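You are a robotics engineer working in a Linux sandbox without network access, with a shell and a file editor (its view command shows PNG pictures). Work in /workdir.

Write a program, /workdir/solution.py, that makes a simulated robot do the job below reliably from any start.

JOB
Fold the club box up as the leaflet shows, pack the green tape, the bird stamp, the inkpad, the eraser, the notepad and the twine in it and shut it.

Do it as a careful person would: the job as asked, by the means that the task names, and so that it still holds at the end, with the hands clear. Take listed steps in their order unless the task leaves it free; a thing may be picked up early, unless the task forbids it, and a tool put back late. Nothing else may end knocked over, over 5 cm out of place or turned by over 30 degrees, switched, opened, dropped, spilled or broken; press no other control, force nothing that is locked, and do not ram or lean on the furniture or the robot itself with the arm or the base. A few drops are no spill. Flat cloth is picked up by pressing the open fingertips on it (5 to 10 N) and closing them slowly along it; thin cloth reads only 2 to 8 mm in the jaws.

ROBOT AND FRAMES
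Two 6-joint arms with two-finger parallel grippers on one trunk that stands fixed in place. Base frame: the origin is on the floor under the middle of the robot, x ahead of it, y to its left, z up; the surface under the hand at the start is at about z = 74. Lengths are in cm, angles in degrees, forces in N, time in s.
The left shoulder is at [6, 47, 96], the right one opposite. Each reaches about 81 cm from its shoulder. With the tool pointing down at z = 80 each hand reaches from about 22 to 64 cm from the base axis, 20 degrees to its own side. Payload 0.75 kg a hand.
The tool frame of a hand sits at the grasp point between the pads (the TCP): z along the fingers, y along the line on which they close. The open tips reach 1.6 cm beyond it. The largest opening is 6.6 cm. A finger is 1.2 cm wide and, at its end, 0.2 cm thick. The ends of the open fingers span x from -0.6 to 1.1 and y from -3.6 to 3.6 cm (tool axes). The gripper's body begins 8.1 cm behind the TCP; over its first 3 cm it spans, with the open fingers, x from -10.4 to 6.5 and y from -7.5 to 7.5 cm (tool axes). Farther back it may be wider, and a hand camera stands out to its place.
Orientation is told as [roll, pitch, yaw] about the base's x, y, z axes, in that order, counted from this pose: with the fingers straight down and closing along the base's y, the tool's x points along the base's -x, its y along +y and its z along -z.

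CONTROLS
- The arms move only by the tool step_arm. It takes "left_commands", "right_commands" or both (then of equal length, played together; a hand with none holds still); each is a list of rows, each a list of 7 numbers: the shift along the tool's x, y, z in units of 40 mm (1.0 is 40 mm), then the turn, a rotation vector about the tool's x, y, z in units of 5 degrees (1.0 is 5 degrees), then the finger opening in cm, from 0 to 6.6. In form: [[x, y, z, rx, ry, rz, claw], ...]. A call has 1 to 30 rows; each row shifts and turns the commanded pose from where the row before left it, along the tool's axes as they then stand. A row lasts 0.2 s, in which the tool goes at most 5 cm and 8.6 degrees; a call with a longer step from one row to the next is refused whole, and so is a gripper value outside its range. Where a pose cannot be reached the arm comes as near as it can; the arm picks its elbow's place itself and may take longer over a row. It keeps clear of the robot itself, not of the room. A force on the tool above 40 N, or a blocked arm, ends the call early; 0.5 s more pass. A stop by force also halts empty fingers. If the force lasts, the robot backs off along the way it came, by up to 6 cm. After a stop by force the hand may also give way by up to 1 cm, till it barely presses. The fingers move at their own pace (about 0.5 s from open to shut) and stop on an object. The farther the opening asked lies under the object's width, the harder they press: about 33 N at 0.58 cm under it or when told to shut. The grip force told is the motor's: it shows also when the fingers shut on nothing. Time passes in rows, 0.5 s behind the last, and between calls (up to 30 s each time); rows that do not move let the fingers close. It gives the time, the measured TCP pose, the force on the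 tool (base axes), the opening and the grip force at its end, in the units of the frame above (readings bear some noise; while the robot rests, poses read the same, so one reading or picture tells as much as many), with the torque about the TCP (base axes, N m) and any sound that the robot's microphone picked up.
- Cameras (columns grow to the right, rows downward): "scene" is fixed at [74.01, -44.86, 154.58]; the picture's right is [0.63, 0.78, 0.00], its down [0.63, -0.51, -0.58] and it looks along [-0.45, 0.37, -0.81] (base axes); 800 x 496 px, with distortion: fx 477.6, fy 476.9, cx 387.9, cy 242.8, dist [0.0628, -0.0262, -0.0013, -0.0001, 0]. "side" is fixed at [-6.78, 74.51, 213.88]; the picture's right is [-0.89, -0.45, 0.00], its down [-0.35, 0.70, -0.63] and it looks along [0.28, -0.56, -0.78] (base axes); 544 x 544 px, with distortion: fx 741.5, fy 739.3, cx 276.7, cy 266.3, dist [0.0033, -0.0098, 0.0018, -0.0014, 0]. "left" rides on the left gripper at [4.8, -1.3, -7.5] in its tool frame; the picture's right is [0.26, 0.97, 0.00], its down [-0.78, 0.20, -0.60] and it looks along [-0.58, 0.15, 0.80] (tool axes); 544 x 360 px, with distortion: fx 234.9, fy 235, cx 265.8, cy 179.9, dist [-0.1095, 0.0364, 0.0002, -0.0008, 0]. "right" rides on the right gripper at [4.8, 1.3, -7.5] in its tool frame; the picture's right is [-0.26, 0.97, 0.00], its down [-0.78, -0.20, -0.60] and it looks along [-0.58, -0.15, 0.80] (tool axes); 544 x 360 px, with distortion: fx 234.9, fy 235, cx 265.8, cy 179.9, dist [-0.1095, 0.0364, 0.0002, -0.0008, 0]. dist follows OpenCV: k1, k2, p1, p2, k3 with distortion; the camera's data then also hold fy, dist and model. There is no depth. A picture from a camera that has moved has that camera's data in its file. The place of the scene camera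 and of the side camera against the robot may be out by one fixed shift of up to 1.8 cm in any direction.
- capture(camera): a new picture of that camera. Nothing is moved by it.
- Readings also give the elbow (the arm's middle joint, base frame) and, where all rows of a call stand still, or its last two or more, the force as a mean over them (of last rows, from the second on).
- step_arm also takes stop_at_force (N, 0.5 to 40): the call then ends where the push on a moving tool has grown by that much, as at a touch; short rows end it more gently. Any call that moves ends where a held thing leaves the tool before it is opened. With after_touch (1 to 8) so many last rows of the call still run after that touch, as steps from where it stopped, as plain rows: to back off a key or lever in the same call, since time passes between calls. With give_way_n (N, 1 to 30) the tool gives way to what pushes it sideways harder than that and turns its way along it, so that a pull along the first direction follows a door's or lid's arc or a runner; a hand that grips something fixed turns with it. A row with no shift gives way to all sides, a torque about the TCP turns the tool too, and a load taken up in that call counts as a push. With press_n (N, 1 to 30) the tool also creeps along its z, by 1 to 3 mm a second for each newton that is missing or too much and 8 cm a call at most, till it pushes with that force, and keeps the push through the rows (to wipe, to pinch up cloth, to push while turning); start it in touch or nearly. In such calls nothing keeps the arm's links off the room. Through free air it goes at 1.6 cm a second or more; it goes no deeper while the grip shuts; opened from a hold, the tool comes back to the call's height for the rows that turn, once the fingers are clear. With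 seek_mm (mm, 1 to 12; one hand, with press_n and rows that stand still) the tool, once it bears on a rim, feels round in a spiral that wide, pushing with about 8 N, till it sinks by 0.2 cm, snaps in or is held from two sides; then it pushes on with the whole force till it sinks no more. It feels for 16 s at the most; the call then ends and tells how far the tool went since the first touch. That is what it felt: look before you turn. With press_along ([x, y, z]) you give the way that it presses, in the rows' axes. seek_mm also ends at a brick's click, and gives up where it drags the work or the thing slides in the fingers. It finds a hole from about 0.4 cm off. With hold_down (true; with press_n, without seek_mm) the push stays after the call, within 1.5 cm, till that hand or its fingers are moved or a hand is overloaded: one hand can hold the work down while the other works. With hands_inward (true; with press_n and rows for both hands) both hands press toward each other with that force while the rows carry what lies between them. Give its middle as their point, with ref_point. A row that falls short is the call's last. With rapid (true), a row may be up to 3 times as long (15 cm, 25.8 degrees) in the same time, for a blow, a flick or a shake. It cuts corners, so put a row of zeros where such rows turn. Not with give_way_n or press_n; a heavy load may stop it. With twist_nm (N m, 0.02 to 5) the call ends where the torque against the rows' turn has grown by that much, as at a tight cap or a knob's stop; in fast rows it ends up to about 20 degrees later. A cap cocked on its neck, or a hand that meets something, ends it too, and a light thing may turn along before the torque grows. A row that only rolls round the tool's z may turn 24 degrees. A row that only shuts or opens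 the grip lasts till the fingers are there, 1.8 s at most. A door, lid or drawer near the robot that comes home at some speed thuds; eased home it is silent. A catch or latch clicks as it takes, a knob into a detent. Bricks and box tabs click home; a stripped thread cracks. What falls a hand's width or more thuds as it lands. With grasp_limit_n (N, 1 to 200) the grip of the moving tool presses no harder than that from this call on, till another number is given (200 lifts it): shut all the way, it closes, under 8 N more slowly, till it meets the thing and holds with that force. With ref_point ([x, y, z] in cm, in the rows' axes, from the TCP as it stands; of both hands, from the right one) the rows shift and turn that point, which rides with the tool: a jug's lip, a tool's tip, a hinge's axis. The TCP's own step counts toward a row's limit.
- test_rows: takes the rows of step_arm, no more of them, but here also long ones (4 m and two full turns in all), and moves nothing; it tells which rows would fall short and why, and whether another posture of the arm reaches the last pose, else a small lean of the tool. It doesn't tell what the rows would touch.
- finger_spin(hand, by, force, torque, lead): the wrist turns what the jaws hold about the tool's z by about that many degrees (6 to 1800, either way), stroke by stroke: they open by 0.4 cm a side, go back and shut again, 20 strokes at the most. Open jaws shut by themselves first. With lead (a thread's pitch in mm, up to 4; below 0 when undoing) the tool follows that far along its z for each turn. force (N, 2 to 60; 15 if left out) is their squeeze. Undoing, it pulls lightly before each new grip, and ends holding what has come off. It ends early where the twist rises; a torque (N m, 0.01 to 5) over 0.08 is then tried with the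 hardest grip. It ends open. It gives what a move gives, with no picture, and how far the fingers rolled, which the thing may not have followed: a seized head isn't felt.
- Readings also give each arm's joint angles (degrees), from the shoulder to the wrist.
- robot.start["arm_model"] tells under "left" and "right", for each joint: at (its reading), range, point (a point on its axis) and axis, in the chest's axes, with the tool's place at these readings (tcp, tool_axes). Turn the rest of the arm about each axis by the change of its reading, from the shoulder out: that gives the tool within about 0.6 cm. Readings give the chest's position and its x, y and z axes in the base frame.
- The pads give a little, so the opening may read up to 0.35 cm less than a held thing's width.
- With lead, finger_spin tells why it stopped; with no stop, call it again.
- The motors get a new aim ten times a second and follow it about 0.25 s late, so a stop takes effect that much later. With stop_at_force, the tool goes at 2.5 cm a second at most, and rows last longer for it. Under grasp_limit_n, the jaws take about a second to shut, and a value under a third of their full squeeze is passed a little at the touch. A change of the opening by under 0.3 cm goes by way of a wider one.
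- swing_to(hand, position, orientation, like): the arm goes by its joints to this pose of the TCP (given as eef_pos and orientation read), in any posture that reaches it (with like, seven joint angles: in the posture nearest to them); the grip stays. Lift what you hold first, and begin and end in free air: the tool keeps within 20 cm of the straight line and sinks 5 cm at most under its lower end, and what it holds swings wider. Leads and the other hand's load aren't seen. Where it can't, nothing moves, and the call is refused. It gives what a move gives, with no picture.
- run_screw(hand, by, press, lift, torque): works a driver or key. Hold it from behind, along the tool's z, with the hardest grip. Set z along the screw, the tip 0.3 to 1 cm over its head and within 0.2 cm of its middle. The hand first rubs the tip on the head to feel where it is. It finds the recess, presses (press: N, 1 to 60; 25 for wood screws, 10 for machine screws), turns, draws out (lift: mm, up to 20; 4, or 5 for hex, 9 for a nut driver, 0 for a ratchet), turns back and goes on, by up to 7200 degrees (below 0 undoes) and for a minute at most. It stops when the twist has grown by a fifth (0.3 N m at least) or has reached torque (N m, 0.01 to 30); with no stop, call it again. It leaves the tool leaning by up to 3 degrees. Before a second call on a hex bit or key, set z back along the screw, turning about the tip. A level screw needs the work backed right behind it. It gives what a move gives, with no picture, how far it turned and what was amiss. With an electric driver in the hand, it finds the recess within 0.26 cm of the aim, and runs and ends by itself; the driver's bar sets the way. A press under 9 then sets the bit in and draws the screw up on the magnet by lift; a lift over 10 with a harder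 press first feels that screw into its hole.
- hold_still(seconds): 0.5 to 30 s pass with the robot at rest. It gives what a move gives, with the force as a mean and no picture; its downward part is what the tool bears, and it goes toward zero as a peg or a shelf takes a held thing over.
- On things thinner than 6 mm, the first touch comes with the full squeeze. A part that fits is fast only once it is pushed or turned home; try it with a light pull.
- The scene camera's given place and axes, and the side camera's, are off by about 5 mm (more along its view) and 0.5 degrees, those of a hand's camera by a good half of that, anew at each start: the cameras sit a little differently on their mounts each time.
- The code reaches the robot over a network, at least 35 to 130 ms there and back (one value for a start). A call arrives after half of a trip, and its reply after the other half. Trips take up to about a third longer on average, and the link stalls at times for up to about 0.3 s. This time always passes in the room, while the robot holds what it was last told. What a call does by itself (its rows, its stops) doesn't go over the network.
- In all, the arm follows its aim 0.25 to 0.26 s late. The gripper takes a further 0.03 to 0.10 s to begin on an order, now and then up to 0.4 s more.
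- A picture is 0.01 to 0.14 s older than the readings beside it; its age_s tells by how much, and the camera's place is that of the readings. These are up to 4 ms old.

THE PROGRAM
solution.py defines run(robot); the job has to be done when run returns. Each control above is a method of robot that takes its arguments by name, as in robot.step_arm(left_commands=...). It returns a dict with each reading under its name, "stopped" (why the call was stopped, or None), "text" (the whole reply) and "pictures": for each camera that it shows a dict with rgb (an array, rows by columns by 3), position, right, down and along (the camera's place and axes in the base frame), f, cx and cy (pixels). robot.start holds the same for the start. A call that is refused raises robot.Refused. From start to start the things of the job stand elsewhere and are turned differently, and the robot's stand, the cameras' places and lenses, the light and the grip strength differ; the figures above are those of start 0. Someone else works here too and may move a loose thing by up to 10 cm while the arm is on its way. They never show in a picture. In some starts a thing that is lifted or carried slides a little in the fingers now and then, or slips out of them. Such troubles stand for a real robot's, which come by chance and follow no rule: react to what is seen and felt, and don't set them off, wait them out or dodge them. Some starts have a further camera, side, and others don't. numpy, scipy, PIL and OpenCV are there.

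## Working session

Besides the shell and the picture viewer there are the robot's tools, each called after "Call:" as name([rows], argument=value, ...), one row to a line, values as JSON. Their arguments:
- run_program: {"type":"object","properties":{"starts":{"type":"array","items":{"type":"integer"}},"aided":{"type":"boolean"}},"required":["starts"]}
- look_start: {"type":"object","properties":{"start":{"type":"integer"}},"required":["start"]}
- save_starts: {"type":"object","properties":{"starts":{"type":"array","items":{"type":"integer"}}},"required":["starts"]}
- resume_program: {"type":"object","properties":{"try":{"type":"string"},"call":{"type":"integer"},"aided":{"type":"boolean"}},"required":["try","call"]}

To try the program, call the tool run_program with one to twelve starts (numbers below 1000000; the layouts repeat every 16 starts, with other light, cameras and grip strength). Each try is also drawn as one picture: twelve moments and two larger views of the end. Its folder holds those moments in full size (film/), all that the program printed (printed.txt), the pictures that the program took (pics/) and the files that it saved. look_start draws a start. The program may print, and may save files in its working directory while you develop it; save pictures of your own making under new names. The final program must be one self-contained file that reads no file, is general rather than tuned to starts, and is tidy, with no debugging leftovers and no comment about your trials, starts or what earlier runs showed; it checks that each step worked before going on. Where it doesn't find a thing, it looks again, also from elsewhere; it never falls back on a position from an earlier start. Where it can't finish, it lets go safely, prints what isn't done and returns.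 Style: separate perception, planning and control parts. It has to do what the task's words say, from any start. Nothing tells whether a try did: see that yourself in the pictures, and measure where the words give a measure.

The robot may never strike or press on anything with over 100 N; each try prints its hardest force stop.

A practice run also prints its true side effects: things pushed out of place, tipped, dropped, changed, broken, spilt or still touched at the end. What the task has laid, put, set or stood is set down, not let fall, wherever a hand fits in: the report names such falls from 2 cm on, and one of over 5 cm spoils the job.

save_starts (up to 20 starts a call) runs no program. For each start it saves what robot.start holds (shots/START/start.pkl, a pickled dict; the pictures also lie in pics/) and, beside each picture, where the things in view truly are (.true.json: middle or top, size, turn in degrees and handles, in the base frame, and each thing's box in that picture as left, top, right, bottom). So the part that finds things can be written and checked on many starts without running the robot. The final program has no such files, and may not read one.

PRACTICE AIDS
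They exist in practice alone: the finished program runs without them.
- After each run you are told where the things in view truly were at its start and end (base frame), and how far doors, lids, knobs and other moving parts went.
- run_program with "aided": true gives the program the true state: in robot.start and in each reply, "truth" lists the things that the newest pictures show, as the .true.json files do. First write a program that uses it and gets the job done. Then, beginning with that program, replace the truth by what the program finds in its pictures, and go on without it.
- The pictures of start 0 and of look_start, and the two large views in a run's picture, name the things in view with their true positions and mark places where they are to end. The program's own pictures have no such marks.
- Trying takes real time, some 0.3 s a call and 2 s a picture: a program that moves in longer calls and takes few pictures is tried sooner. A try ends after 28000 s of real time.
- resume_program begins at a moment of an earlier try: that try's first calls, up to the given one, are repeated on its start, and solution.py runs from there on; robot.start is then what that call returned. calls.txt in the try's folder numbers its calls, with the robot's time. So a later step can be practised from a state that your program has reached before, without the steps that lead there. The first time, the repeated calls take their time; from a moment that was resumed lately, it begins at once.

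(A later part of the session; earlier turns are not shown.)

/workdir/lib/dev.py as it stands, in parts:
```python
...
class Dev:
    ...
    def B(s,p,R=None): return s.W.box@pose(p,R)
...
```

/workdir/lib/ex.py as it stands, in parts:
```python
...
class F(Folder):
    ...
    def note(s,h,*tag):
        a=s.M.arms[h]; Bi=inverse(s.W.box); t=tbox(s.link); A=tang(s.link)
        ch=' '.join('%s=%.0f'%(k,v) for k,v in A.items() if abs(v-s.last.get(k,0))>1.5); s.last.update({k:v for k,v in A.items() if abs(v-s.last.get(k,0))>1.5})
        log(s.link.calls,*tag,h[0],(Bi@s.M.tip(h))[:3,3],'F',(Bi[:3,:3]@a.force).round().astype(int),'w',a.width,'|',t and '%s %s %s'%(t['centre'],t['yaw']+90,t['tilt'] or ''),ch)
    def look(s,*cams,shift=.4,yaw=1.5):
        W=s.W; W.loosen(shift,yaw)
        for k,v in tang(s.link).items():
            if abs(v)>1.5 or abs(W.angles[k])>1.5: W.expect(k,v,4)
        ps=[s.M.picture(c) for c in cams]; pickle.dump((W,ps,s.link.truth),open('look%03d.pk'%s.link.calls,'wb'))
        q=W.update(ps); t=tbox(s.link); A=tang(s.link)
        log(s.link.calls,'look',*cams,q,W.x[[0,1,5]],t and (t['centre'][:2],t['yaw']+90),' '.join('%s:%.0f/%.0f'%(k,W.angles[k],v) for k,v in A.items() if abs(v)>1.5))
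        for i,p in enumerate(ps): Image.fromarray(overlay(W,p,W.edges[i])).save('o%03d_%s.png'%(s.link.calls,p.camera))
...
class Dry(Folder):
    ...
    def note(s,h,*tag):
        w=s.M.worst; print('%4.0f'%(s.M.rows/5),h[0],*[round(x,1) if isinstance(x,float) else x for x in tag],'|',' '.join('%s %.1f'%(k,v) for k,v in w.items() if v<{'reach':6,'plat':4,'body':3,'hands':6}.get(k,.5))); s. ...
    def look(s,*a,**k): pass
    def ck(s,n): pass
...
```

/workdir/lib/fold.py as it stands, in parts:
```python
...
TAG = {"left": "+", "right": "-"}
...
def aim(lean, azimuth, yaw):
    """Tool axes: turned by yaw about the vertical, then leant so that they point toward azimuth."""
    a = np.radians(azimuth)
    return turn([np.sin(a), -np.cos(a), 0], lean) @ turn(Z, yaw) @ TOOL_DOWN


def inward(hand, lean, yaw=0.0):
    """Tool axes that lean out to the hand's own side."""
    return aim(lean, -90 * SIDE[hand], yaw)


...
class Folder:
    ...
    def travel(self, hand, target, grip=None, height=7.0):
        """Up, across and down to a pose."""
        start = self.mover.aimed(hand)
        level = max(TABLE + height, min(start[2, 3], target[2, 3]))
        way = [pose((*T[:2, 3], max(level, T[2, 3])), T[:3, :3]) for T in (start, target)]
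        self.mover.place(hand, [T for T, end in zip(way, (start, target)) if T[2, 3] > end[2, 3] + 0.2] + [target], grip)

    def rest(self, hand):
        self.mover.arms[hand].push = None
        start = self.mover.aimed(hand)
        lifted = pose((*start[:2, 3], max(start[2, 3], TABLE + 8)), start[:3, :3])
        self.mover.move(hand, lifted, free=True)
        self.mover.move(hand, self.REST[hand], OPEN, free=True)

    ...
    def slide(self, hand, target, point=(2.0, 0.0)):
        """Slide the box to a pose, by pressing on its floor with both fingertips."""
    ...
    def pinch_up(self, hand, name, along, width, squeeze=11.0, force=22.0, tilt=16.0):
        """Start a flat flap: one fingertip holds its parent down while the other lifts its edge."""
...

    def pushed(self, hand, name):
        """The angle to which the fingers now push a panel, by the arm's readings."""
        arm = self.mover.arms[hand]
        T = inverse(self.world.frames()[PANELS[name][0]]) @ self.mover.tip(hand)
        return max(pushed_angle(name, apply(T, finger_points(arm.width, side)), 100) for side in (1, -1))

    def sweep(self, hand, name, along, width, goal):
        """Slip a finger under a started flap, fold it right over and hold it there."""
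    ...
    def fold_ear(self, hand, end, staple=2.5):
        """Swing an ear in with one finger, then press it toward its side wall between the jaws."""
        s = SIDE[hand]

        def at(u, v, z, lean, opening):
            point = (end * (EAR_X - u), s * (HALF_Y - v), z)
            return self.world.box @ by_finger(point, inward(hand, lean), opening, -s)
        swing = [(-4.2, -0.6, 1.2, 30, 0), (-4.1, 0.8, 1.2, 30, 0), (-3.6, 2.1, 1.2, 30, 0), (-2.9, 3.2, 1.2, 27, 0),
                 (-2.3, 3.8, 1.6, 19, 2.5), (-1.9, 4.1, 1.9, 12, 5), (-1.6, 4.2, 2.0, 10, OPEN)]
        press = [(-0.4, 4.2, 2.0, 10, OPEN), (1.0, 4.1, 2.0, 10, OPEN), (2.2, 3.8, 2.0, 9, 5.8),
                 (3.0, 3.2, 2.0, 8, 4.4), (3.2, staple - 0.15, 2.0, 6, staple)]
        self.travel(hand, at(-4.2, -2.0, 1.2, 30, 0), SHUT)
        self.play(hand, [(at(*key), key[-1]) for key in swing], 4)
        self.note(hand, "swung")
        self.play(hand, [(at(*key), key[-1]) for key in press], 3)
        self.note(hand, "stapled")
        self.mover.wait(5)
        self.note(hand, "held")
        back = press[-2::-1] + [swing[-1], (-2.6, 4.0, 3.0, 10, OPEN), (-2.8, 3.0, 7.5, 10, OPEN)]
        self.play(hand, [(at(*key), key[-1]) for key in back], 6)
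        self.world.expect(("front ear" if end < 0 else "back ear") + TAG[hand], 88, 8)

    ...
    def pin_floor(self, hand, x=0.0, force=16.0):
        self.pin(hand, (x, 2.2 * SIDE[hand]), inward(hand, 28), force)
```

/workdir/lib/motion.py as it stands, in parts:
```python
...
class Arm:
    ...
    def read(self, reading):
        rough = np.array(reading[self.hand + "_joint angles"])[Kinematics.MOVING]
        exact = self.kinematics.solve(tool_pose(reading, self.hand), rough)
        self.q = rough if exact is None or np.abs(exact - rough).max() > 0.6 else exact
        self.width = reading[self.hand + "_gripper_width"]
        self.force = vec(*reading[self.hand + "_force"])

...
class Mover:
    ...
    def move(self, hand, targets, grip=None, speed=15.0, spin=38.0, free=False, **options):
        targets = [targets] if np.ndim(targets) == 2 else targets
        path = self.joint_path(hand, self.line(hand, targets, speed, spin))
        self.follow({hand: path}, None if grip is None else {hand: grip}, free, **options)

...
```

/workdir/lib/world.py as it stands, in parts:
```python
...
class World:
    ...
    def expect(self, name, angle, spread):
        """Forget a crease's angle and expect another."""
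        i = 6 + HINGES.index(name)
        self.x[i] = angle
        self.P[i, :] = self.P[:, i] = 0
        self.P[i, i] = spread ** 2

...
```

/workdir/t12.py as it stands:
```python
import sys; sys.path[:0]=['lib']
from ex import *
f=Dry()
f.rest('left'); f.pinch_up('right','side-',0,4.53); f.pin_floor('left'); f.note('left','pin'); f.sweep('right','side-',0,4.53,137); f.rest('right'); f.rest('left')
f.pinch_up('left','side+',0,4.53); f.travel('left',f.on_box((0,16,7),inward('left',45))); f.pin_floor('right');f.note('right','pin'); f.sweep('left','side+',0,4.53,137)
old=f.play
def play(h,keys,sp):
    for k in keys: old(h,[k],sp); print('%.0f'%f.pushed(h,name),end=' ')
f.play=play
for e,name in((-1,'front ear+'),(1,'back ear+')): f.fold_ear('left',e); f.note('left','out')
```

```bash
cd /workdir; cat lib/vision.py lib/world.py util.py show.py
```

```text
from scipy.ndimage import gaussian_filter1d, map_coordinates
from scipy.optimize import least_squares
from card import *

# ---------------------------------------------------------------------------------------------
# Perception: pictures
# ---------------------------------------------------------------------------------------------
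TABLE = 74.0
TIP = pose((0.6, 0.0, 1.6))       # the middle of the fingertips in the robot's tool frame


class Picture:
    """One camera picture with its lens, its stated pose and its colour measures."""

    def __init__(self, camera, data):
        self.camera = camera
        self.rgb = np.asarray(data["rgb"])
        self.height, self.width = self.rgb.shape[:2]
        self.f = vec(data["f"], data.get("fy", data["f"]))
        self.centre = vec(data["cx"], data["cy"])
        self.dist = np.array(data.get("dist", np.zeros(5)), float)
        u, _, vt = np.linalg.svd(np.stack([data["right"], data["down"], data["along"]], 1))
        self.stated = pose(data["position"], u @ vt)
        self.log = np.log(cv2.GaussianBlur(self.rgb.astype(np.float32), (0, 0), 0.6) + 6)
        red, green, blue = np.moveaxis(self.log, 2, 0)
        self.pink = (red - green) + 0.45 * (blue - green)
        self.light = self.log.mean(2)
        self.red = red
        wood = (red > np.log(70)) & (blue - green < -0.22) & (red - green > 0.03) & (red - green < 0.45)
        known = wood.mean() > 0.02
        self.pink_limit = (np.median(self.pink[wood]) if known else -0.02) + 0.125
        self.dark = np.percentile(red, 90) + np.log(0.33)

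    def project(self, camera_pose, points):
        """Pixels of world points; NaN for those behind the camera or far outside its view."""
        local = apply(inverse(camera_pose), points)
        depth = np.where(local[..., 2] > 0.3, local[..., 2], np.nan)
        x, y = local[..., 0] / depth, local[..., 1] / depth
        r2 = x * x + y * y
        r2 = np.where(r2 < 1.6 * ((self.width ** 2 + self.height ** 2) / 4 / self.f[0] ** 2), r2, np.nan)
        k1, k2, p1, p2, k3 = self.dist
        k = 1 + r2 * (k1 + r2 * (k2 + r2 * k3))
        bent = np.stack([x * k + 2 * p1 * x * y + p2 * (r2 + 2 * x * x),
                         y * k + p1 * (r2 + 2 * y * y) + 2 * p2 * x * y], -1)
        return bent * self.f + self.centre

    def holds(self, pixels, margin=3):
        return ((pixels[..., 0] >= margin) & (pixels[..., 0] < self.width - margin)
                & (pixels[..., 1] >= margin) & (pixels[..., 1] < self.height - margin))

    @staticmethod
    def sample(image, pixels):
        pixels = np.nan_to_num(pixels, nan=-1.0)
        return map_coordinates(image, [pixels[..., 1], pixels[..., 0]], order=1, mode="nearest")

    def normals(self, camera_pose, points, along, outward):
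        """Pixels of edge points and the unit normals of the edges in the picture."""
        pixels = self.project(camera_pose, points)
        t = self.project(camera_pose, points + 0.02 * along) - pixels
        n = np.stack([t[:, 1], -t[:, 0]], 1)
        n /= np.linalg.norm(n, axis=1)[:, None] + 1e-12
        side = ((self.project(camera_pose, points + 0.02 * outward) - pixels) * n).sum(1)
        return pixels, n * np.where(side < 0, -1, 1)[:, None]


def finger_edges(opening):
    """Points, directions and outward sides of the fingertips' edges, in the tip frame."""
    rows = []
    for s in (1, -1):
        y = s * opening / 2
        rows += [((x, y, 0), X, (0, -s, 1)) for x in np.linspace(-0.28, 0.29, 5)]
        far, near = vec(-0.356, s * 0.097, -1), vec(0.203, s * 0.426, -1)
        for t in np.linspace(0.3, 3, 8):
            rows.append((vec(-0.47, y, 0) + t * far, far, (-1, -0.5 * s, 0)))
            rows.append((vec(0.48, y + s * 0.32, 0) + t * near, near, (1, 0.2 * s, 0)))
    return [np.array(column, float) for column in zip(*rows)]


def mount_shift(picture, mount, opening):
    """How far a hand's camera sits from its stated place, from where it sees its own fingers."""
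    points, along, outward = finger_edges(opening)
    shift = np.zeros(3)
    for reach in (16, 8, 4, 3):
        pixels, n = picture.normals(pose(shift) @ mount, points, along, outward)
        s = np.arange(-reach - 2, reach + 2.01, 0.25)
        profile = np.exp(picture.sample(picture.light, pixels[:, None] + s[:, None] * n[:, None]))
        slope = 4 * gaussian_filter1d(profile, 2, order=1, axis=1)
        found = pixels + s[slope.argmax(1)][:, None] * n
        good = slope.max(1) > 6

        def misfit(x):
            return np.r_[((picture.project(pose(x) @ mount, points) - found) * n).sum(1) * good, x / 0.6]
        shift = least_squares(misfit, shift, loss="cauchy", f_scale=reach / 6).x
    return shift, float(np.mean(good & (np.abs(misfit(shift)[:len(good)]) < 1)))


def first_hits(frames, origin, points):
    """The nearest panel on each ray from origin through a point, and its distance in ray lengths."""
    best, nearest = np.full(len(points), -1), np.full(len(points), np.inf)
    for index, name in enumerate(NAMES):
        back = inverse(frames[name])
        o = apply(back, origin)
        d = apply(back, points) - o
        t = (CARD / 2 - o[2]) / np.where(np.abs(d[:, 2]) > 1e-9, d[:, 2], 1e-9)
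        spot = o[:2] + t[:, None] * d[:, :2]
        outline = OUTLINES[name]
        near = np.flatnonzero((t > 0) & (t < nearest) & (spot >= outline[:, :2].min(0)).all(1)
                              & (spot <= outline[:, :2].max(0)).all(1))
        hit = near[inside(outline, spot[near])]
        if index == 0:
            for slot in SLOTS:
                hit = hit[~inside(np.array(slot), spot[hit])]
        best[hit], nearest[hit] = index, t[hit]
    return best, nearest


class Edges:
    """The edges of the box that a camera sees, as sample points with their picture normals."""

    def __init__(self, picture, camera_pose, frames, subset=None):
        index = np.arange(len(EDGE_PANEL)) if subset is None else subset
        panel, beyond = EDGE_PANEL[index], EDGE_BEYOND[index]
        T = np.array([frames[name] for name in NAMES])
        points = np.einsum("nij,nj->ni", T[panel, :3, :3], EDGE_POINT[index]) + T[panel, :3, 3]
        outward = np.einsum("nij,nj->ni", T[panel, :3, :3], EDGE_NORMAL[index])
        face = T[panel, :3, 2]
        along = np.cross(outward, face)
        origin = camera_pose[:3, 3]
        distance = np.linalg.norm(points - origin, axis=1)
        ray = (points - origin) / distance[:, None]
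        facing = -(ray * face).sum(1)
        across = np.cross(along, ray)
        across *= (np.sign((across * outward).sum(1)) / (np.linalg.norm(across, axis=1) + 1e-9))[:, None]
        probe = across * np.maximum(2.0 * distance / picture.f[0], 0.1)[:, None]
        hits, depths = first_hits(frames, origin, np.vstack([points - probe, points + probe]))
        inner, outer = np.split(hits, 2)
        behind = (np.split(depths, 2)[1] - 1) * distance
        fold = np.abs((face * T[outer, :3, 2]).sum(1)) < 0.95
        self.silhouette = outer < 0
        seen = (inner == panel) & (np.abs(facing) > 0.08) & (
            self.silhouette | ((outer == beyond) & fold) | ((outer != beyond) & (behind > 0.4)))
        points = points + face * (np.sign(facing) * CARD / 2)[:, None]
        points += outward * np.where((beyond >= 0) & (outer != beyond), CARD / 2, 0.0)[:, None]
        pixels, normals = picture.normals(camera_pose, points, along, across)
        seen &= picture.holds(pixels) & np.isfinite(normals).all(1)
        self.index, self.panel, self.points = index[seen], panel[seen], points[seen]
        self.pixels, self.normals, self.silhouette = pixels[seen], normals[seen], self.silhouette[seen]
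        self.gradient = np.stack([((picture.project(camera_pose, self.points + 0.01 * axis) - self.pixels)
                                   * self.normals).sum(1) / 0.01 for axis in np.eye(3)], 1)
        self.gradient = np.nan_to_num(self.gradient)

    def strengths(self, picture, offsets):
        """How much each place along each normal looks like that edge, and whether it can be seen."""
        s = np.r_[offsets[0] - 0.5 * np.arange(8, 0, -1), offsets, offsets[-1] + 0.5 * np.arange(1, 9)]
        places = self.pixels[:, None] + s[:, None] * self.normals[:, None]
        pink, light, red = (picture.sample(image, places) for image in (picture.pink, picture.light, picture.red))
        clear = (red > picture.dark) & picture.holds(places, 1)
        inner, middle, outer = np.s_[:, 3:-13], np.s_[:, 8:-8], np.s_[:, 13:-3]
        card_inside, card_outside = pink[inner] > picture.pink_limit, pink[outer] > picture.pink_limit
        colour_step = -2 * gaussian_filter1d(pink, 1.5, order=1, axis=1)[middle] / 0.035
        light_step = np.abs(2 * gaussian_filter1d(light, 1.5, order=1, axis=1))[middle] / 0.02
        strength = np.where(self.silhouette[:, None], colour_step * (card_inside & ~card_outside),
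                            light_step * (card_inside & card_outside))
        visible = clear[inner] & clear[outer]
        return strength * visible, visible
from vision import *
from kin import *

HANDS = ("left", "right")


class World:
    """What is known of the box, its creases and the errors of arms and cameras, with covariance."""
    BOX, ANGLES = slice(0, 6), slice(6, 19)
    ERRORS = {"left": slice(19, 37), "right": slice(37, 55), "scene": slice(55, 61), "side": slice(61, 67)}
    ARM_SPREAD = [1.0, 1.0, 1.0, 3.0, 2.0, 3.5] + [0.25] * 3 + [0.3] * 3 + [0.06] * 3 + [0.35] * 3
    CAMERA_SPREAD = [1.1] * 3 + [0.5] * 3
    PICTURE_SPREAD = vec(0.04, 0.04, 0.04, 0.12, 0.12, 0.12)

    def __init__(self, start):
        chest = vec(*start["chest position"])
        self.kinematics = {h: Kinematics(start["arm_model"][h], chest) for h in HANDS}
        self.x = np.zeros(67)
        self.x[2] = TABLE
        spread = [2, 2, 0.01, 0.03, 0.03, 5] + [0.05] * 13 + 2 * self.ARM_SPREAD + 2 * self.CAMERA_SPREAD
        self.P = np.diag(np.square(spread, dtype=float))
        self.mount, self.shift = {}, {}

    def set_mount(self, hand, picture, reading):
        self.mount[hand] = inverse(tool_pose(reading, hand) @ TIP) @ picture.stated
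        self.shift[hand], quality = mount_shift(picture, self.mount[hand], reading[hand + "_gripper_width"])
        return quality

    @property
    def box(self):
        return self.box_pose(self.x)

    @staticmethod
    def box_pose(x):
        return pose(x[:3], turn(Z, x[5]) @ turn(Y, x[4]) @ turn(X, x[3]))

    @property
    def angles(self):
        return dict(zip(HINGES, self.x[self.ANGLES]))

    def frames(self, x=None):
        x = self.x if x is None else x
        return panel_frames(self.box_pose(x), dict(zip(HINGES, x[self.ANGLES])))

    def expect(self, name, angle, spread):
        """Forget a crease's angle and expect another."""
        i = 6 + HINGES.index(name)
        self.x[i] = angle
        self.P[i, :] = self.P[:, i] = 0
        self.P[i, i] = spread ** 2

    def loosen(self, shift=0.0, yaw=0.0, angles=None):
        """Allow for the box and its creases having moved."""
        for i, spread in ((0, shift), (1, shift), (5, yaw)):
            self.P[i, i] += spread ** 2
        for name, spread in (angles or {}).items():
            self.P[(6 + HINGES.index(name),) * 2] += spread ** 2

    def _corrections(self, hand, x):
        e = x[self.ERRORS[hand]]
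        middle = vec(35, 0, TABLE)
        R = from_rotvec(e[9:12])
        return e[:6], pose(e[6:9] + middle - R @ middle, R), TIP @ pose(e[12:15], from_rotvec(e[15:18]))

    def tip(self, hand, q, x=None):
        """The true pose of the fingertips at these joint readings."""
        offsets, before, after = self._corrections(hand, self.x if x is None else x)
        return before @ self.kinematics[hand].forward(q + offsets)[0] @ after

    def joints_for(self, hand, tip, q):
        """The joint readings at which the fingertips truly have this pose; None if out of reach."""
        offsets, before, after = self._corrections(hand, self.x)
        solved = self.kinematics[hand].solve(inverse(before) @ tip @ inverse(after), q + offsets)
        return None if solved is None else solved - offsets

    def attach(self, picture, q=None):
        """Note the arm's posture in a hand camera's picture."""
        if picture.camera in HANDS:
            stated_tool = picture.stated @ inverse(TIP @ self.mount[picture.camera])
            solved = self.kinematics[picture.camera].solve(stated_tool, q)
            picture.q = q if solved is None else solved

    def camera_pose(self, picture, x=None):
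        x = self.x if x is None else x
        name = picture.camera
        if name in HANDS:
            return self.tip(name, picture.q, x) @ pose(self.shift[name]) @ self.mount[name]
        e = x[self.ERRORS[name]]
        return pose(picture.stated[:3, 3] + e[:3], from_rotvec(e[3:]) @ picture.stated[:3, :3])

    @staticmethod
    def _twists(function, x, indices):
        """Spatial velocity of a pose per unit of each of these state entries."""
        back, twists = inverse(function(x)), []
        for i in indices:
            moved = x.copy()
            moved[i] += 1e-3
            D = (function(moved) @ back - np.eye(4)) / 1e-3
            twists.append([*D[:3, 3], D[2, 1], D[0, 2], D[1, 0]])
        return np.array(twists)

    def _linearise(self, picture, x, own):
        """The seen edges of a picture, and how they shift with the state and the picture's own error."""
        def camera(state, error=own):
            return self.camera_pose(picture, state) @ pose(error[:3], from_rotvec(error[3:]))
        frames = self.frames(x)
        edges = Edges(picture, camera(x), frames)
        wrench = np.hstack([edges.gradient, np.cross(edges.points, edges.gradient)])
        J = np.zeros((len(wrench), len(x)))
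        J[:, :6] = wrench @ self._twists(self.box_pose, x, range(6)).T
        for i, name in enumerate(HINGES):
            parent, point, axis, _ = PANELS[name]
            w = np.radians(frames[parent][:3, :3] @ axis)
            twist = np.r_[np.cross(apply(frames[parent], vec(*point, CARD / 2)), w), w]
            J[:, 6 + i] = (wrench @ twist) * np.isin(edges.panel, CARRIED[name])
        errors = self.ERRORS[picture.camera]
        J[:, errors] = -wrench @ self._twists(camera, x, range(errors.start, errors.stop)).T
        return edges, J, -wrench @ self._twists(lambda error: camera(x, error), own, range(6)).T

    def update(self, pictures, start=None):
        """Fit the state to the box's edges in these pictures. Returns the share of edges found."""
        size, count = len(self.x), len(pictures)
        prior = np.r_[self.x, np.zeros(6 * count)]
        covariance = np.zeros((len(prior),) * 2)
        covariance[:size, :size] = self.P
        covariance[size:, size:] = np.diag(np.tile(self.PICTURE_SPREAD ** 2, count))
        information = np.linalg.inv(covariance)
        state = prior.copy()
        if start is not None:
            state[:size] = start
        for limit in (40, 28, 20, 14, 9, 6, 4, 3, 2.5, 2.5):
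            rows, misses, scales, report = [], [], [], []
            for k, picture in enumerate(pictures):
                own = slice(size + 6 * k, size + 6 * k + 6)
                edges, J_state, J_own = self._linearise(picture, state[:size], state[own])
                J = np.zeros((len(J_state), len(state)))
                J[:, :size], J[:, own] = J_state, J_own
                reach = np.clip(2.5 * np.sqrt(((J @ covariance) * J).sum(1)), 2.5, limit)
                offsets = np.arange(-limit, limit + 0.01, 0.5)
                strength, visible = edges.strengths(picture, offsets)
                score = np.minimum(strength, 2 + 0.2 * strength) * np.exp(-0.7 * (offsets / reach[:, None]) ** 2)
                score[:, 1:-1] *= (strength[:, 1:-1] >= strength[:, :-2]) & (strength[:, 1:-1] >= strength[:, 2:])
                score *= (np.abs(offsets) <= reach[:, None]) & (strength > 1)
                best = score[:, 1:-1].argmax(1) + 1
                row = np.arange(len(best))
                a, b, c = (strength[row, best + d] for d in (-1, 0, 1))
                miss = offsets[best] + 0.25 * np.clip((a - c) / (a - 2 * b + c - 1e-9), -1, 1)
                found = score[row, best] > 0
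                weight = np.where(edges.silhouette, 1.0, 0.6)[found] / 1.3
                rows.append(J[found] * weight[:, None])
                misses.append(miss[found] * weight)
                scales.append(np.maximum(0.7, reach[found] / 4) * weight)
                edges.visible, edges.found = visible[:, len(offsets) // 2], found & (np.abs(miss) < 1.5)
                report.append(edges)
            J, miss, scale = np.vstack(rows), np.concatenate(misses), np.concatenate(scales)
            step = np.zeros(len(state))
            for _ in range(6):
                weight = 1 / (1 + ((miss - J @ step) / scale) ** 2) / np.maximum(1, scale)
                H = information + J.T @ (J * weight[:, None])
                step = np.linalg.solve(H, J.T @ (weight * miss) + information @ (prior - state))
            state += step
        self.x, self.P = state[:size], np.linalg.inv(H)[:size, :size]
        self.P = (self.P + self.P.T) / 2
        self.edges = report
        return sum(e.found.sum() for e in report) / max(1, sum((e.visible | e.found).sum() for e in report))
import numpy as np, cv2, pickle, json
from PIL import Image
def load(s): return pickle.load(open(f'/workdir/shots/{s}/start.pkl','rb'))
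def truth(s):
    d={}
    import glob
    for f in glob.glob(f'/workdir/shots/{s}/pics/*.true.json'):
        for t in json.load(open(f))['things']: d.setdefault(t['name'],t)
    return d
def proj(p,P):
    P=np.asarray(P,float); d=P-np.asarray(p['position'])
    x=d@np.asarray(p['right']); y=d@np.asarray(p['down']); z=d@np.asarray(p['along'])
    x=x/z;y=y/z; k1,k2,p1,p2,k3=p['dist']; r2=x*x+y*y; k=1+k1*r2+k2*r2*r2+k3*r2**3
    xd=x*k+2*p1*x*y+p2*(r2+2*x*x); yd=y*k+p1*(r2+2*y*y)+2*p2*x*y
    return np.stack([p['f']*xd+p['cx'],p['fy']*yd+p['cy']],-1)
def ortho(p,x0,x1,y0,y1,z=74,s=15):
    xs=np.arange(x1,x0,-1/s); ys=np.arange(y1,y0,-1/s)
    X,Y=np.meshgrid(xs,ys,indexing='ij')
    uv=proj(p,np.stack([X,Y,np.full_like(X,z)],-1)).astype(np.float32)
    return cv2.remap(p['rgb'],uv[...,0],uv[...,1],cv2.INTER_CUBIC)
def save(n,a): Image.fromarray(np.ascontiguousarray(a)).save('/workdir/v/'+n+'.png')
def grid(ims,cols):
    h=max(i.shape[0] for i in ims); w=max(i.shape[1] for i in ims)
    rows=(len(ims)+cols-1)//cols
    G=np.zeros((rows*h,cols*w,3),np.uint8)
    for k,i in enumerate(ims): G[k//cols*h:k//cols*h+i.shape[0],k%cols*w:k%cols*w+i.shape[1]]=i
    return G
import sys,glob
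from util import *
# show.py rundir cols scale pattern...
d=sys.argv[1]; cols=int(sys.argv[2]); k=float(sys.argv[3]); ims=[]
for pat in sys.argv[4:]:
    crop=None
    if '@' in pat: pat,c=pat.split('@'); crop=list(map(int,c.split(',')))
    for f in sorted(glob.glob('runs/%s/%s'%(d,pat))):
        a=np.array(Image.open(f).convert('RGB'))
        if crop: a=a[crop[1]:crop[3],crop[0]:crop[2]]
        elif 'left' in f or 'right' in f: a=a[::-1,::-1]
        s=k*544/a.shape[1]; a=cv2.resize(np.ascontiguousarray(a),None,fx=s,fy=s,interpolation=cv2.INTER_AREA if s<1 else cv2.INTER_CUBIC)
        cv2.putText(a,f.split('/')[-1][:-4],(4,14),0,.5,(0,255,255),1); ims.append(a)
save('a',grid(ims,cols))
```

View /workdir/start0/pics/000_scene.png

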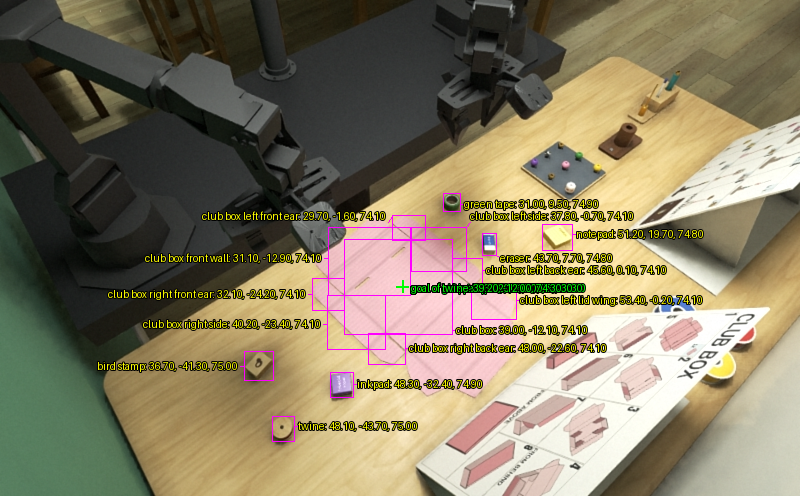

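```bash
cd /workdir; ls shots/5 shots/5/pics v | head -80; cat shots/5/pics/*scene*.true.json | head -c 5000
```

```text
shots/5:
pics
start.pkl

shots/5/pics:
000_left.json
000_left.png
000_left.true.json
000_right.json
000_right.png
000_right.true.json
000_scene.json
000_scene.png
000_scene.true.json
000_side.json
000_side.png
000_side.true.json

v:
a.png
all1.png
all2.png
b.png
leaf.png
o0.png
{"time_s": 0.0, "things": [{"name": "club box", "centre": [34.8, -8.9, 74.1], "size": [18.3, 11.3, 0.3], "yaw": -97.0, "tilt": 0, "foot_top_z": [74.0, 74.3], "box": [315, 243, 429, 336]}, {"name": "green tape", "centre": [51.4, 9.8, 74.9], "size": [3.6, 3.6, 1.8], "yaw": 176.0, "tilt": 0, "foot_top_z": [74.0, 75.8], "box": [334, 398, 362, 430]}, {"name": "club box inside", "top": [34.9, -8.9, 74.3], "size": [15.6, 7.6], "yaw": -97.0}, {"name": "bird stamp", "centre": [48.2, -32.4, 75.0], "size": [3.6, 2.8, 2.0], "yaw": -174.0, "tilt": 0, "foot_top_z": [74.0, 76.0], "box": [218, 228, 245, 252]}, {"name": "inkpad", "centre": [33.7, -33.4, 74.9], "size": [3.3, 3.3, 1.9], "yaw": -136.0, "tilt": 0, "foot_top_z": [74.0, 75.9], "box": [289, 198, 311, 218]}, {"name": "eraser", "centre": [32.4, 21.2, 74.8], "size": [4.2, 2.2, 1.6], "yaw": -60.0, "tilt": 0, "foot_top_z": [74.0, 75.6], "box": [495, 386, 531, 415]}, {"name": "notepad", "centre": [61.3, 8.1, 74.8], "size": [4.0, 4.0, 1.6], "yaw": -108.0, "tilt": 0, "foot_top_z": [74.0, 75.6], "box": [256, 425, 295, 469]}, {"name": "twine", "centre": [30.8, -27.5, 75.0], "size": [3.2, 3.2, 2.0], "yaw": -108.0, "tilt": 0, "foot_top_z": [74.0, 76.0], "box": [321, 208, 339, 227]}, {"name": "club box left side", "centre": [36.1, 2.4, 74.1], "moves": "turns", "axis": [0.99, -0.12, 0.0], "pivot": [35.8, 0.2, 74.1], "now": 0.0, "shut_open": [90.0,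 0.0], "box": [368, 308, 443, 355]}, {"name": "club box left front ear", "centre": [28.0, 3.4, 74.1], "handles": [[25.7, 2.7, 74.1]], "moves": "turns", "axis": [0.12, 0.99, 0.0], "pivot": [30.8, 3.1, 74.1], "now": -0.0, "shut_open": [90.0, 0.0], "box": [428, 296, 470, 327]}, {"name": "club box right back ear", "centre": [41.2, -21.2, 74.1], "handles": [[43.2, -21.0, 74.1]], "moves": "turns", "axis": [-0.12, -0.99, 0.0], "pivot": [38.7, -20.9, 74.1], "now": 0.0, "shut_open": [90.0, 0.0], "box": [281, 250, 317, 274]}, {"name": "club box left back ear", "centre": [43.9, 1.5, 74.1], "handles": [[45.7, 0.3, 74.1]], "moves": "turns", "axis": [-0.12, -0.99, 0.0], "pivot": [41.4, 1.9, 74.1], "now": 0.0, "shut_open": [90.0, 0.0], "box": [338, 336, 381, 364]}, {"name": "club box right lid wing", "centre": [49.0, -21.0, 74.1], "handles": [[49.9, -22.4, 74.1]], "moves": "turns", "axis": [-0.99, 0.12, 0.0], "pivot": [49.0, -19.4, 74.1], "now": 0.0, "shut_open": [90.0, 0.0], "box": [236, 271, 288, 295]}, {"name": "club box right side", "centre": [33.4, -20.3, 74.1], "moves": "turns", "axis": [-0.99, 0.12, 0.0], "pivot": [33.7, -18.0, 74.1], "now": 0.0, "shut_open": [90.0, 0.0], "box": [306, 230, 372, 264]}, {"name": "club box front wall", "centre": [26.9, -8.0, 74.1], "moves": "turns", "axis": [0.12, 0.99, 0.0], "pivot": [29.1, -8.3, 74.1], "now": -0.0, "shut_open": [90.0, 0.0], "box": [373, 235, 454, 308]}, {"name": "club box wall top", "centre": [24.3, -7.7, 74.1], "moves": "turns", "axis": [0.12, 0.99, 0.0], "pivot": [24.7, -7.7, 74.1], "now": -0.0, "shut_open": [90.0, 0.0], "box": [396, 235, 454, 297]}]}
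```

View /workdir/v/leaf.png

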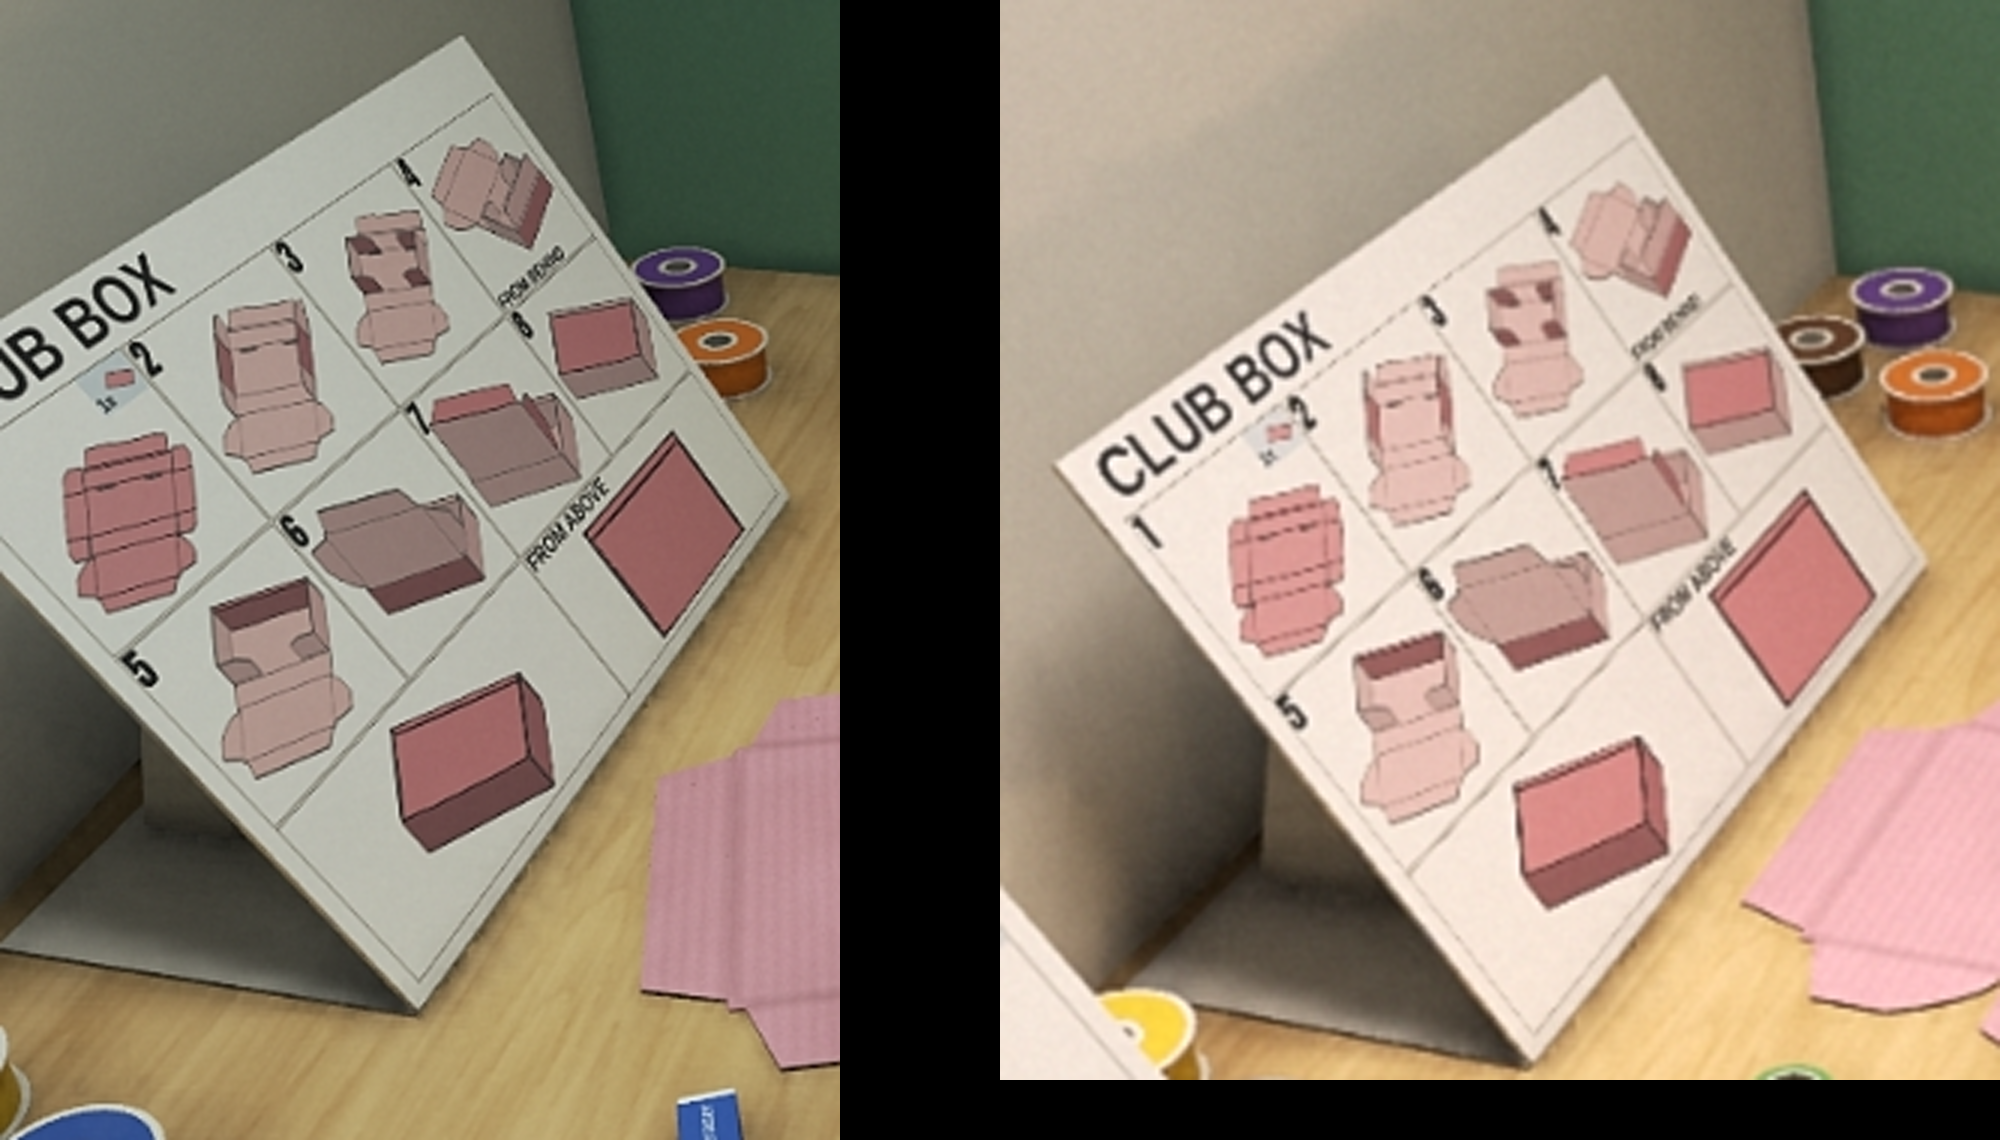

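```bash
cd /workdir; cat runs/009_start0/log.txt | cut -c1-220 | head -40; ls runs; ls runs/009_start0 | head -40
```

```text
mount 0.98 [0.22 0.1  0.6 ]
mount 1.0 [-0.06 -0.26  0.14]
fit 0.89 [ 39.   -12.1   74.    -0.     0.     6.06]
4 look ('left',) 0.86 [ 39.   -12.1   74.     0.    -0.     6.09] {} | box [39.0, -12.1, 74.1] -84.0 t0
8 look ('left',) 0.93 [ 39.   -12.1   74.     0.    -0.     6.11] {} | box [39.0, -12.1, 74.1] -84.0 t0
15 look ('right',) 0.86 [ 39.   -12.1   74.    -0.    -0.     6.09] {} | box [39.0, -12.1, 74.1] -84.0 t0
19 look ('right',) 0.77 [ 39.   -12.1   74.    -0.    -0.     6.15] {} | box [39.0, -12.1, 74.1] -84.0 t0
22 look ('right',) 0.98 [ 39.   -12.1   74.    -0.    -0.     6.15] {} | box [39.0, -12.1, 74.1] -84.0 t0
CK a 22
Traceback (most recent call last):
  File "/workdir/lib/dev.py", line 63, in run
    try: f(robot)
         ~^^^^^^^
  File "solution.py", line 21, in run
    rows=M._rows({'right':[arm.command]+[q+lag]*4},{'right':[0]*4}); M._call(rows,{}); arm.command=q+lag; arm.aim=q
                                                                     ~~~~~~~^^^^^^^^^
  File "/workdir/lib/motion.py", line 142, in _call
    raise Trouble(str(reply["stopped"] or short[0]))
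motion.Trouble: stopped in row 3 (right hand): the force on the tool passed its limit at 40 N (the readings are from after the stop); the commanded pose is now the measured one

002_start0
003_start0
004_start0
005_start0
005_start15
005_start5
006_start0
007_start0
008_start0
008_start16
008_start32
008_start48
008_start64
008_start80
009_start0
010_start0
011_start0
012_start0
013_start0
014_start0
015_start0
a.ck
calls.txt
film
film.png
log.txt
look004.pk
look008.pk
look015.pk
look019.pk
look022.pk
o004_left.png
o008_left.png
o015_right.png
o019_right.png
o022_right.png
pics
printed.txt
solution.py
```

```bash
cd /workdir; python - <<'E'
import re
s=open('lib/fold.py').read()
s=s.replace('''    def pushed(self, hand, name):''','''    def pushed(self, hand, name, sides=(1, -1)):''').replace("for side in (1, -1))\n\n    def sweep","for side in sides)\n\n    def sweep")
s=s.replace('''        self.note(hand, "stapled")''','''        name = ("front ear" if end < 0 else "back ear") + TAG[hand]
        self.note(hand, "stapled", self.pushed(hand, name, [-s]))''').replace('''self.world.expect(("front ear" if end < 0 else "back ear") + TAG[hand], 88, 8)''','self.world.expect(name, 88, 8)')
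open('lib/fold.py','w').write(s)
E
cat > solution.py <<'E'
import sys; sys.path[:0]=['/workdir/lib']
from ex import *
@guard
def run(robot):
    f=F(robot); M=f.M; B=f.on_box; W=f.W
    M.move('right',f.REST['right'],free=True)
    for T in (B((-3,10,10),aim(30,-70,-60)),B((-1,8,4),aim(35,-70,0))):
        M.move('left',T,free=True); f.look('left',shift=0,yaw=0)
    f.rest('left')
    for T in (B((0,-12,10),aim(10,60,0)),B((-2,-14,5),aim(0,0,50)),B((0,-11,5),aim(0,0,0))):
        M.move('right',T,free=True); f.look('right',shift=0,yaw=0)
    f.slide('right',f.WORK_POSE); f.note('right','slid'); f.look('right','scene')
    f.ck('a')
    f.pinch_up('right','side-',0,4.53); f.note('right','up'); f.look('right')
    f.travel('right',B((0,-17,7),inward('right',45)))
    f.pin_floor('left'); f.note('left','pin'); f.sweep('right','side-',0,4.53,137); f.note('right','out'); f.rest('right'); f.rest('left')
    f.look('scene','left')
    f.pinch_up('left','side+',0,4.53); f.note('left','up'); f.look('left')
    f.travel('left',B((0,17,7),inward('left',45))); f.pin_floor('right');f.note('right','pin'); f.sweep('left','side+',0,4.53,137); f.note('left','out')
    f.rest('right'); f.look('scene','left','right')
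    f.ck('b')
    f.pin_floor('right',3)
    f.fold_ear('left',-1); f.note('left','out'); f.look('scene','left')
E
```

```text
(no output)
```

Call:
run_program(starts=[5], aided=true)

```text
start 5: the program ran to its end; ended at 16 s after 8 calls; force stops 0; side effects: none; picture: runs/016_start5/film.png
truly, at the start (base frame, cm): club box middle [34.8, -8.9, 74.1], turned -97.0 degrees; green tape middle [51.4, 9.8, 74.9], turned 176.0 degrees; club box inside top [34.9, -8.9, 74.3], turned -97.0 degrees; bird stamp middle [48.2, -32.4, 75.0], turned -174.0 degrees; inkpad middle [33.7, -33.4, 74.9], turned -136.0 degrees; eraser middle [32.4, 21.2, 74.8], turned -60.0 degrees; notepad middle [61.3, 8.1, 74.8], turned -108.0 degrees; twine middle [30.8, -27.5, 75.0], turned -108.0 degrees; club box left side middle [36.1, 2.4, 74.1], turned to 0.0 degrees (shut 90.0, open 0.0); club box left front ear middle [28.0, 3.4, 74.1], turned to -0.0 degrees (shut 90.0, open 0.0); club box right back ear middle [41.2, -21.2, 74.1], turned to 0.0 degrees (shut 90.0, open 0.0); club box left back ear middle [43.9, 1.5, 74.1], turned to 0.0 degrees (shut 90.0, open 0.0); club box right lid wing middle [49.0, -21.0, 74.1], turned to 0.0 degrees (shut 90.0, open 0.0); club box right side middle [33.4, -20.3, 74.1], turned to 0.0 degrees (shut 90.0, open 0.0); club box front wall middle [26.9, -8.0, 74.1], turned to -0.0 degrees (shut 90.0, open 0.0); club box wall top middle [24.3, -7.7, 74.1], turned to -0.0 degrees (shut 90.0, open 0.0)
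truly, at the end (base frame, cm): club box middle [34.8, -8.9, 74.1], turned -97.0 degrees; green tape middle [51.4, 9.8, 74.9], turned 176.0 degrees; club box inside top [34.9, -8.9, 74.3], turned -97.0 degrees; bird stamp middle [48.2, -32.4, 75.0], turned -174.0 degrees; inkpad middle [33.7, -33.4, 74.9], turned -136.0 degrees; eraser middle [32.4, 21.2, 74.8], turned -60.0 degrees; notepad middle [61.3, 8.1, 74.8], turned -108.0 degrees; twine middle [30.8, -27.5, 75.0], turned -108.0 degrees; club box right side middle [33.4, -20.3, 74.1], turned to 0.0 degrees (shut 90.0, open 0.0); club box right back ear middle [41.2, -21.2, 74.1], turned to 0.0 degrees (shut 90.0, open 0.0); club box right front ear middle [25.3, -19.3, 74.1], turned to -0.0 degrees (shut 90.0, open 0.0); purple bead middle [34.9, 31.3, 76.1], turned -90.0 degrees; club box back wall middle [42.6, -9.8, 74.1], turned to -0.0 degrees (shut 90.0, open 0.0); club box front wall middle [26.9, -8.0, 74.1], turned to -0.0 degrees (shut 90.0, open 0.0); club box right lid wing middle [49.0, -21.0, 74.1], turned to 0.0 degrees (shut 90.0, open 0.0); gold spacer middle [39.9, 31.3, 75.7], turned -90.0 degrees
truly, parts that move: club box left side turns from 90 (shut) to 0 (open) degrees: 0 at the start, 0 to 0 on the way, 0 at the end; club box left front ear turns from 90 (shut) to 0 (open) degrees: -0 at the start, -0 to -0 on the way, -0 at the end; club box right back ear turns from 90 (shut) to 0 (open) degrees: 0 at the start, 0 to 0 on the way, 0 at the end; club box left back ear turns from 90 (shut) to 0 (open) degrees: 0 at the start, 0 to 0 on the way, 0 at the end; club box right lid wing turns from 90 (shut) to 0 (open) degrees: 0 at the start, 0 to 0 on the way, 0 at the end; club box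 right side turns from 90 (shut) to 0 (open) degrees: 0 at the start, 0 to 0 on the way, 0 at the end; club box front wall turns from 90 (shut) to 0 (open) degrees: -0 at the start, -0 to -0 on the way, -0 at the end; club box wall top turns from 90 (shut) to 0 (open) degrees: -0 at the start, -0 to -0 on the way, -0 at the end
```

```bash
cd /workdir; cat runs/016_start5/log.txt; cat runs/016_start5/calls.txt | cut -c1-200
```

```text
mount 1.0 [ 0.29  0.25 -0.04]
mount 0.98 [0.24 0.03 0.02]
fit 0.89 [34.8  -8.9  74.   -0.    0.   -6.92]
3 look left 0.78 [34.8  -8.9  -6.94] ([34.8, -8.9], -7.0) 
5 look left 0.84 [34.8  -8.9  -6.92] ([34.8, -8.9], -7.0) 
ERR [('run', 63), ('run', 11), ('look', 14)] KeyError: 'wing-'
1 3.1 s step_arm
2 6.0 s step_arm
3 6.1 s capture
4 9.2 s step_arm
5 9.3 s capture
6 11.1 s step_arm
7 13.5 s step_arm
8 16.1 s step_arm
```

```bash
cd /workdir; python - <<'E'
s=open('lib/world.py').read()
s=s.replace('slice(6, 19)','slice(6, 20)').replace('{"left": slice(19, 37), "right": slice(37, 55), "scene": slice(55, 61), "side": slice(61, 67)}','{"left": slice(20, 38), "right": slice(38, 56), "scene": slice(56, 62), "side": slice(62, 68)}').replace('np.zeros(67)','np.zeros(68)').replace('[0.05] * 13','[0.05] * len(HINGES)')
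open('lib/world.py','w').write(s)
E
python t12.py | tail -5
```

```text
233 254 274 280 280 72 -inf  103 l out | hands 1.9 side+ 0.4
-1 24 46 65 75 80 280  112 l swung | reach 5.8 hands 2.8 back ear+ 0.0
280 280 260 240 216  118 l stapled 146.0 | hands 1.7 side+ 0.0
 123 l held | 
240 260 280 280 280 69 -inf  130 l out | reach 5.4 hands 1.9 side+ 0.4
```

Call:
run_program(starts=[5], aided=true)

```text
start 5: the program ran to its end; ended at 168 s after 95 calls; force stops 1, the hardest at 40 N; side effects: club box left front ear is still touched; picture: runs/017_start5/film.png
truly, at the start (base frame, cm): club box middle [34.8, -8.9, 74.1], turned -97.0 degrees; green tape middle [51.4, 9.8, 74.9], turned 176.0 degrees; club box inside top [34.9, -8.9, 74.3], turned -97.0 degrees; bird stamp middle [48.2, -32.4, 75.0], turned -174.0 degrees; inkpad middle [33.7, -33.4, 74.9], turned -136.0 degrees; eraser middle [32.4, 21.2, 74.8], turned -60.0 degrees; notepad middle [61.3, 8.1, 74.8], turned -108.0 degrees; twine middle [30.8, -27.5, 75.0], turned -108.0 degrees; club box left side middle [36.1, 2.4, 74.1], turned to 0.0 degrees (shut 90.0, open 0.0); club box left front ear middle [28.0, 3.4, 74.1], turned to -0.0 degrees (shut 90.0, open 0.0); club box right back ear middle [41.2, -21.2, 74.1], turned to 0.0 degrees (shut 90.0, open 0.0); club box left back ear middle [43.9, 1.5, 74.1], turned to 0.0 degrees (shut 90.0, open 0.0); club box right lid wing middle [49.0, -21.0, 74.1], turned to 0.0 degrees (shut 90.0, open 0.0); club box right side middle [33.4, -20.3, 74.1], turned to 0.0 degrees (shut 90.0, open 0.0); club box front wall middle [26.9, -8.0, 74.1], turned to -0.0 degrees (shut 90.0, open 0.0); club box wall top middle [24.3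, -7.7, 74.1], turned to -0.0 degrees (shut 90.0, open 0.0)
truly, at the end (base frame, cm): club box middle [38.0, -9.0, 74.2], turned -85.0 degrees; green tape middle [51.4, 9.8, 74.9], turned 176.0 degrees; club box inside top [38.2, -9.0, 74.3], turned -85.0 degrees; bird stamp middle [48.2, -32.4, 75.0], turned -174.0 degrees; inkpad middle [33.7, -33.4, 74.9], turned -136.0 degrees; eraser middle [32.4, 21.2, 74.8], turned -60.0 degrees; notepad middle [61.3, 8.1, 74.8], turned -108.0 degrees; twine middle [30.8, -27.5, 75.0], turned -108.0 degrees; club box left front ear middle [29.4, -1.7, 76.4], turned to 23.3 degrees (shut 90.0, open 0.0); club box back wall middle [45.9, -8.3, 74.1], turned to 0.2 degrees (shut 90.0, open 0.0); club box right side middle [38.8, -18.9, 76.3], turned to 70.7 degrees (shut 90.0, open 0.0); club box left side middle [37.3, 0.1, 76.4], turned to 91.0 degrees (shut 90.0, open 0.0); club box right back ear middle [46.7, -18.2, 76.3], turned to -0.1 degrees (shut 90.0, open 0.0); club box front wall middle [30.1, -9.7, 74.2], turned to -0.7 degrees (shut 90.0, open 0.0); club box left back ear middle [45.1, 0.8, 76.4], turned to -1.2 degrees (shut 90.0, open 0.0); club box wall top middle [27.5, -9.9, 74.2], turned to 0.2 degrees (shut 90.0, open 0.0)
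truly, parts that move: club box left side turns from 90 (shut) to 0 (open) degrees: 0 at the start, 0 to 138.3 on the way, 91 at the end; club box left front ear turns from 90 (shut) to 0 (open) degrees: -0 at the start, -8.1 to 40.5 on the way, 23.3 at the end; club box right back ear turns from 90 (shut) to 0 (open) degrees: 0 at the start, -4.9 to 0.2 on the way, -0.1 at the end; club box left back ear turns from 90 (shut) to 0 (open) degrees: 0 at the start, -8.1 to 0.3 on the way, -1.2 at the end; club box right lid wing turns from 90 (shut) to 0 (open) degrees: 0 at the start, 0 to 0.1 on the way, 0.1 at the end; club box right side turns from 90 (shut) to 0 (open) degrees: 0 at the start, 0 to 136.9 on the way, 70.7 at the end; club box front wall turns from 90 (shut) to 0 (open) degrees: -0 at the start, -13.5 to 0.2 on the way, -0.7 at the end; club box wall top turns from 90 (shut) to 0 (open) degrees: -0 at the start, -0.1 to 9 on the way, 0.2 at the end
```

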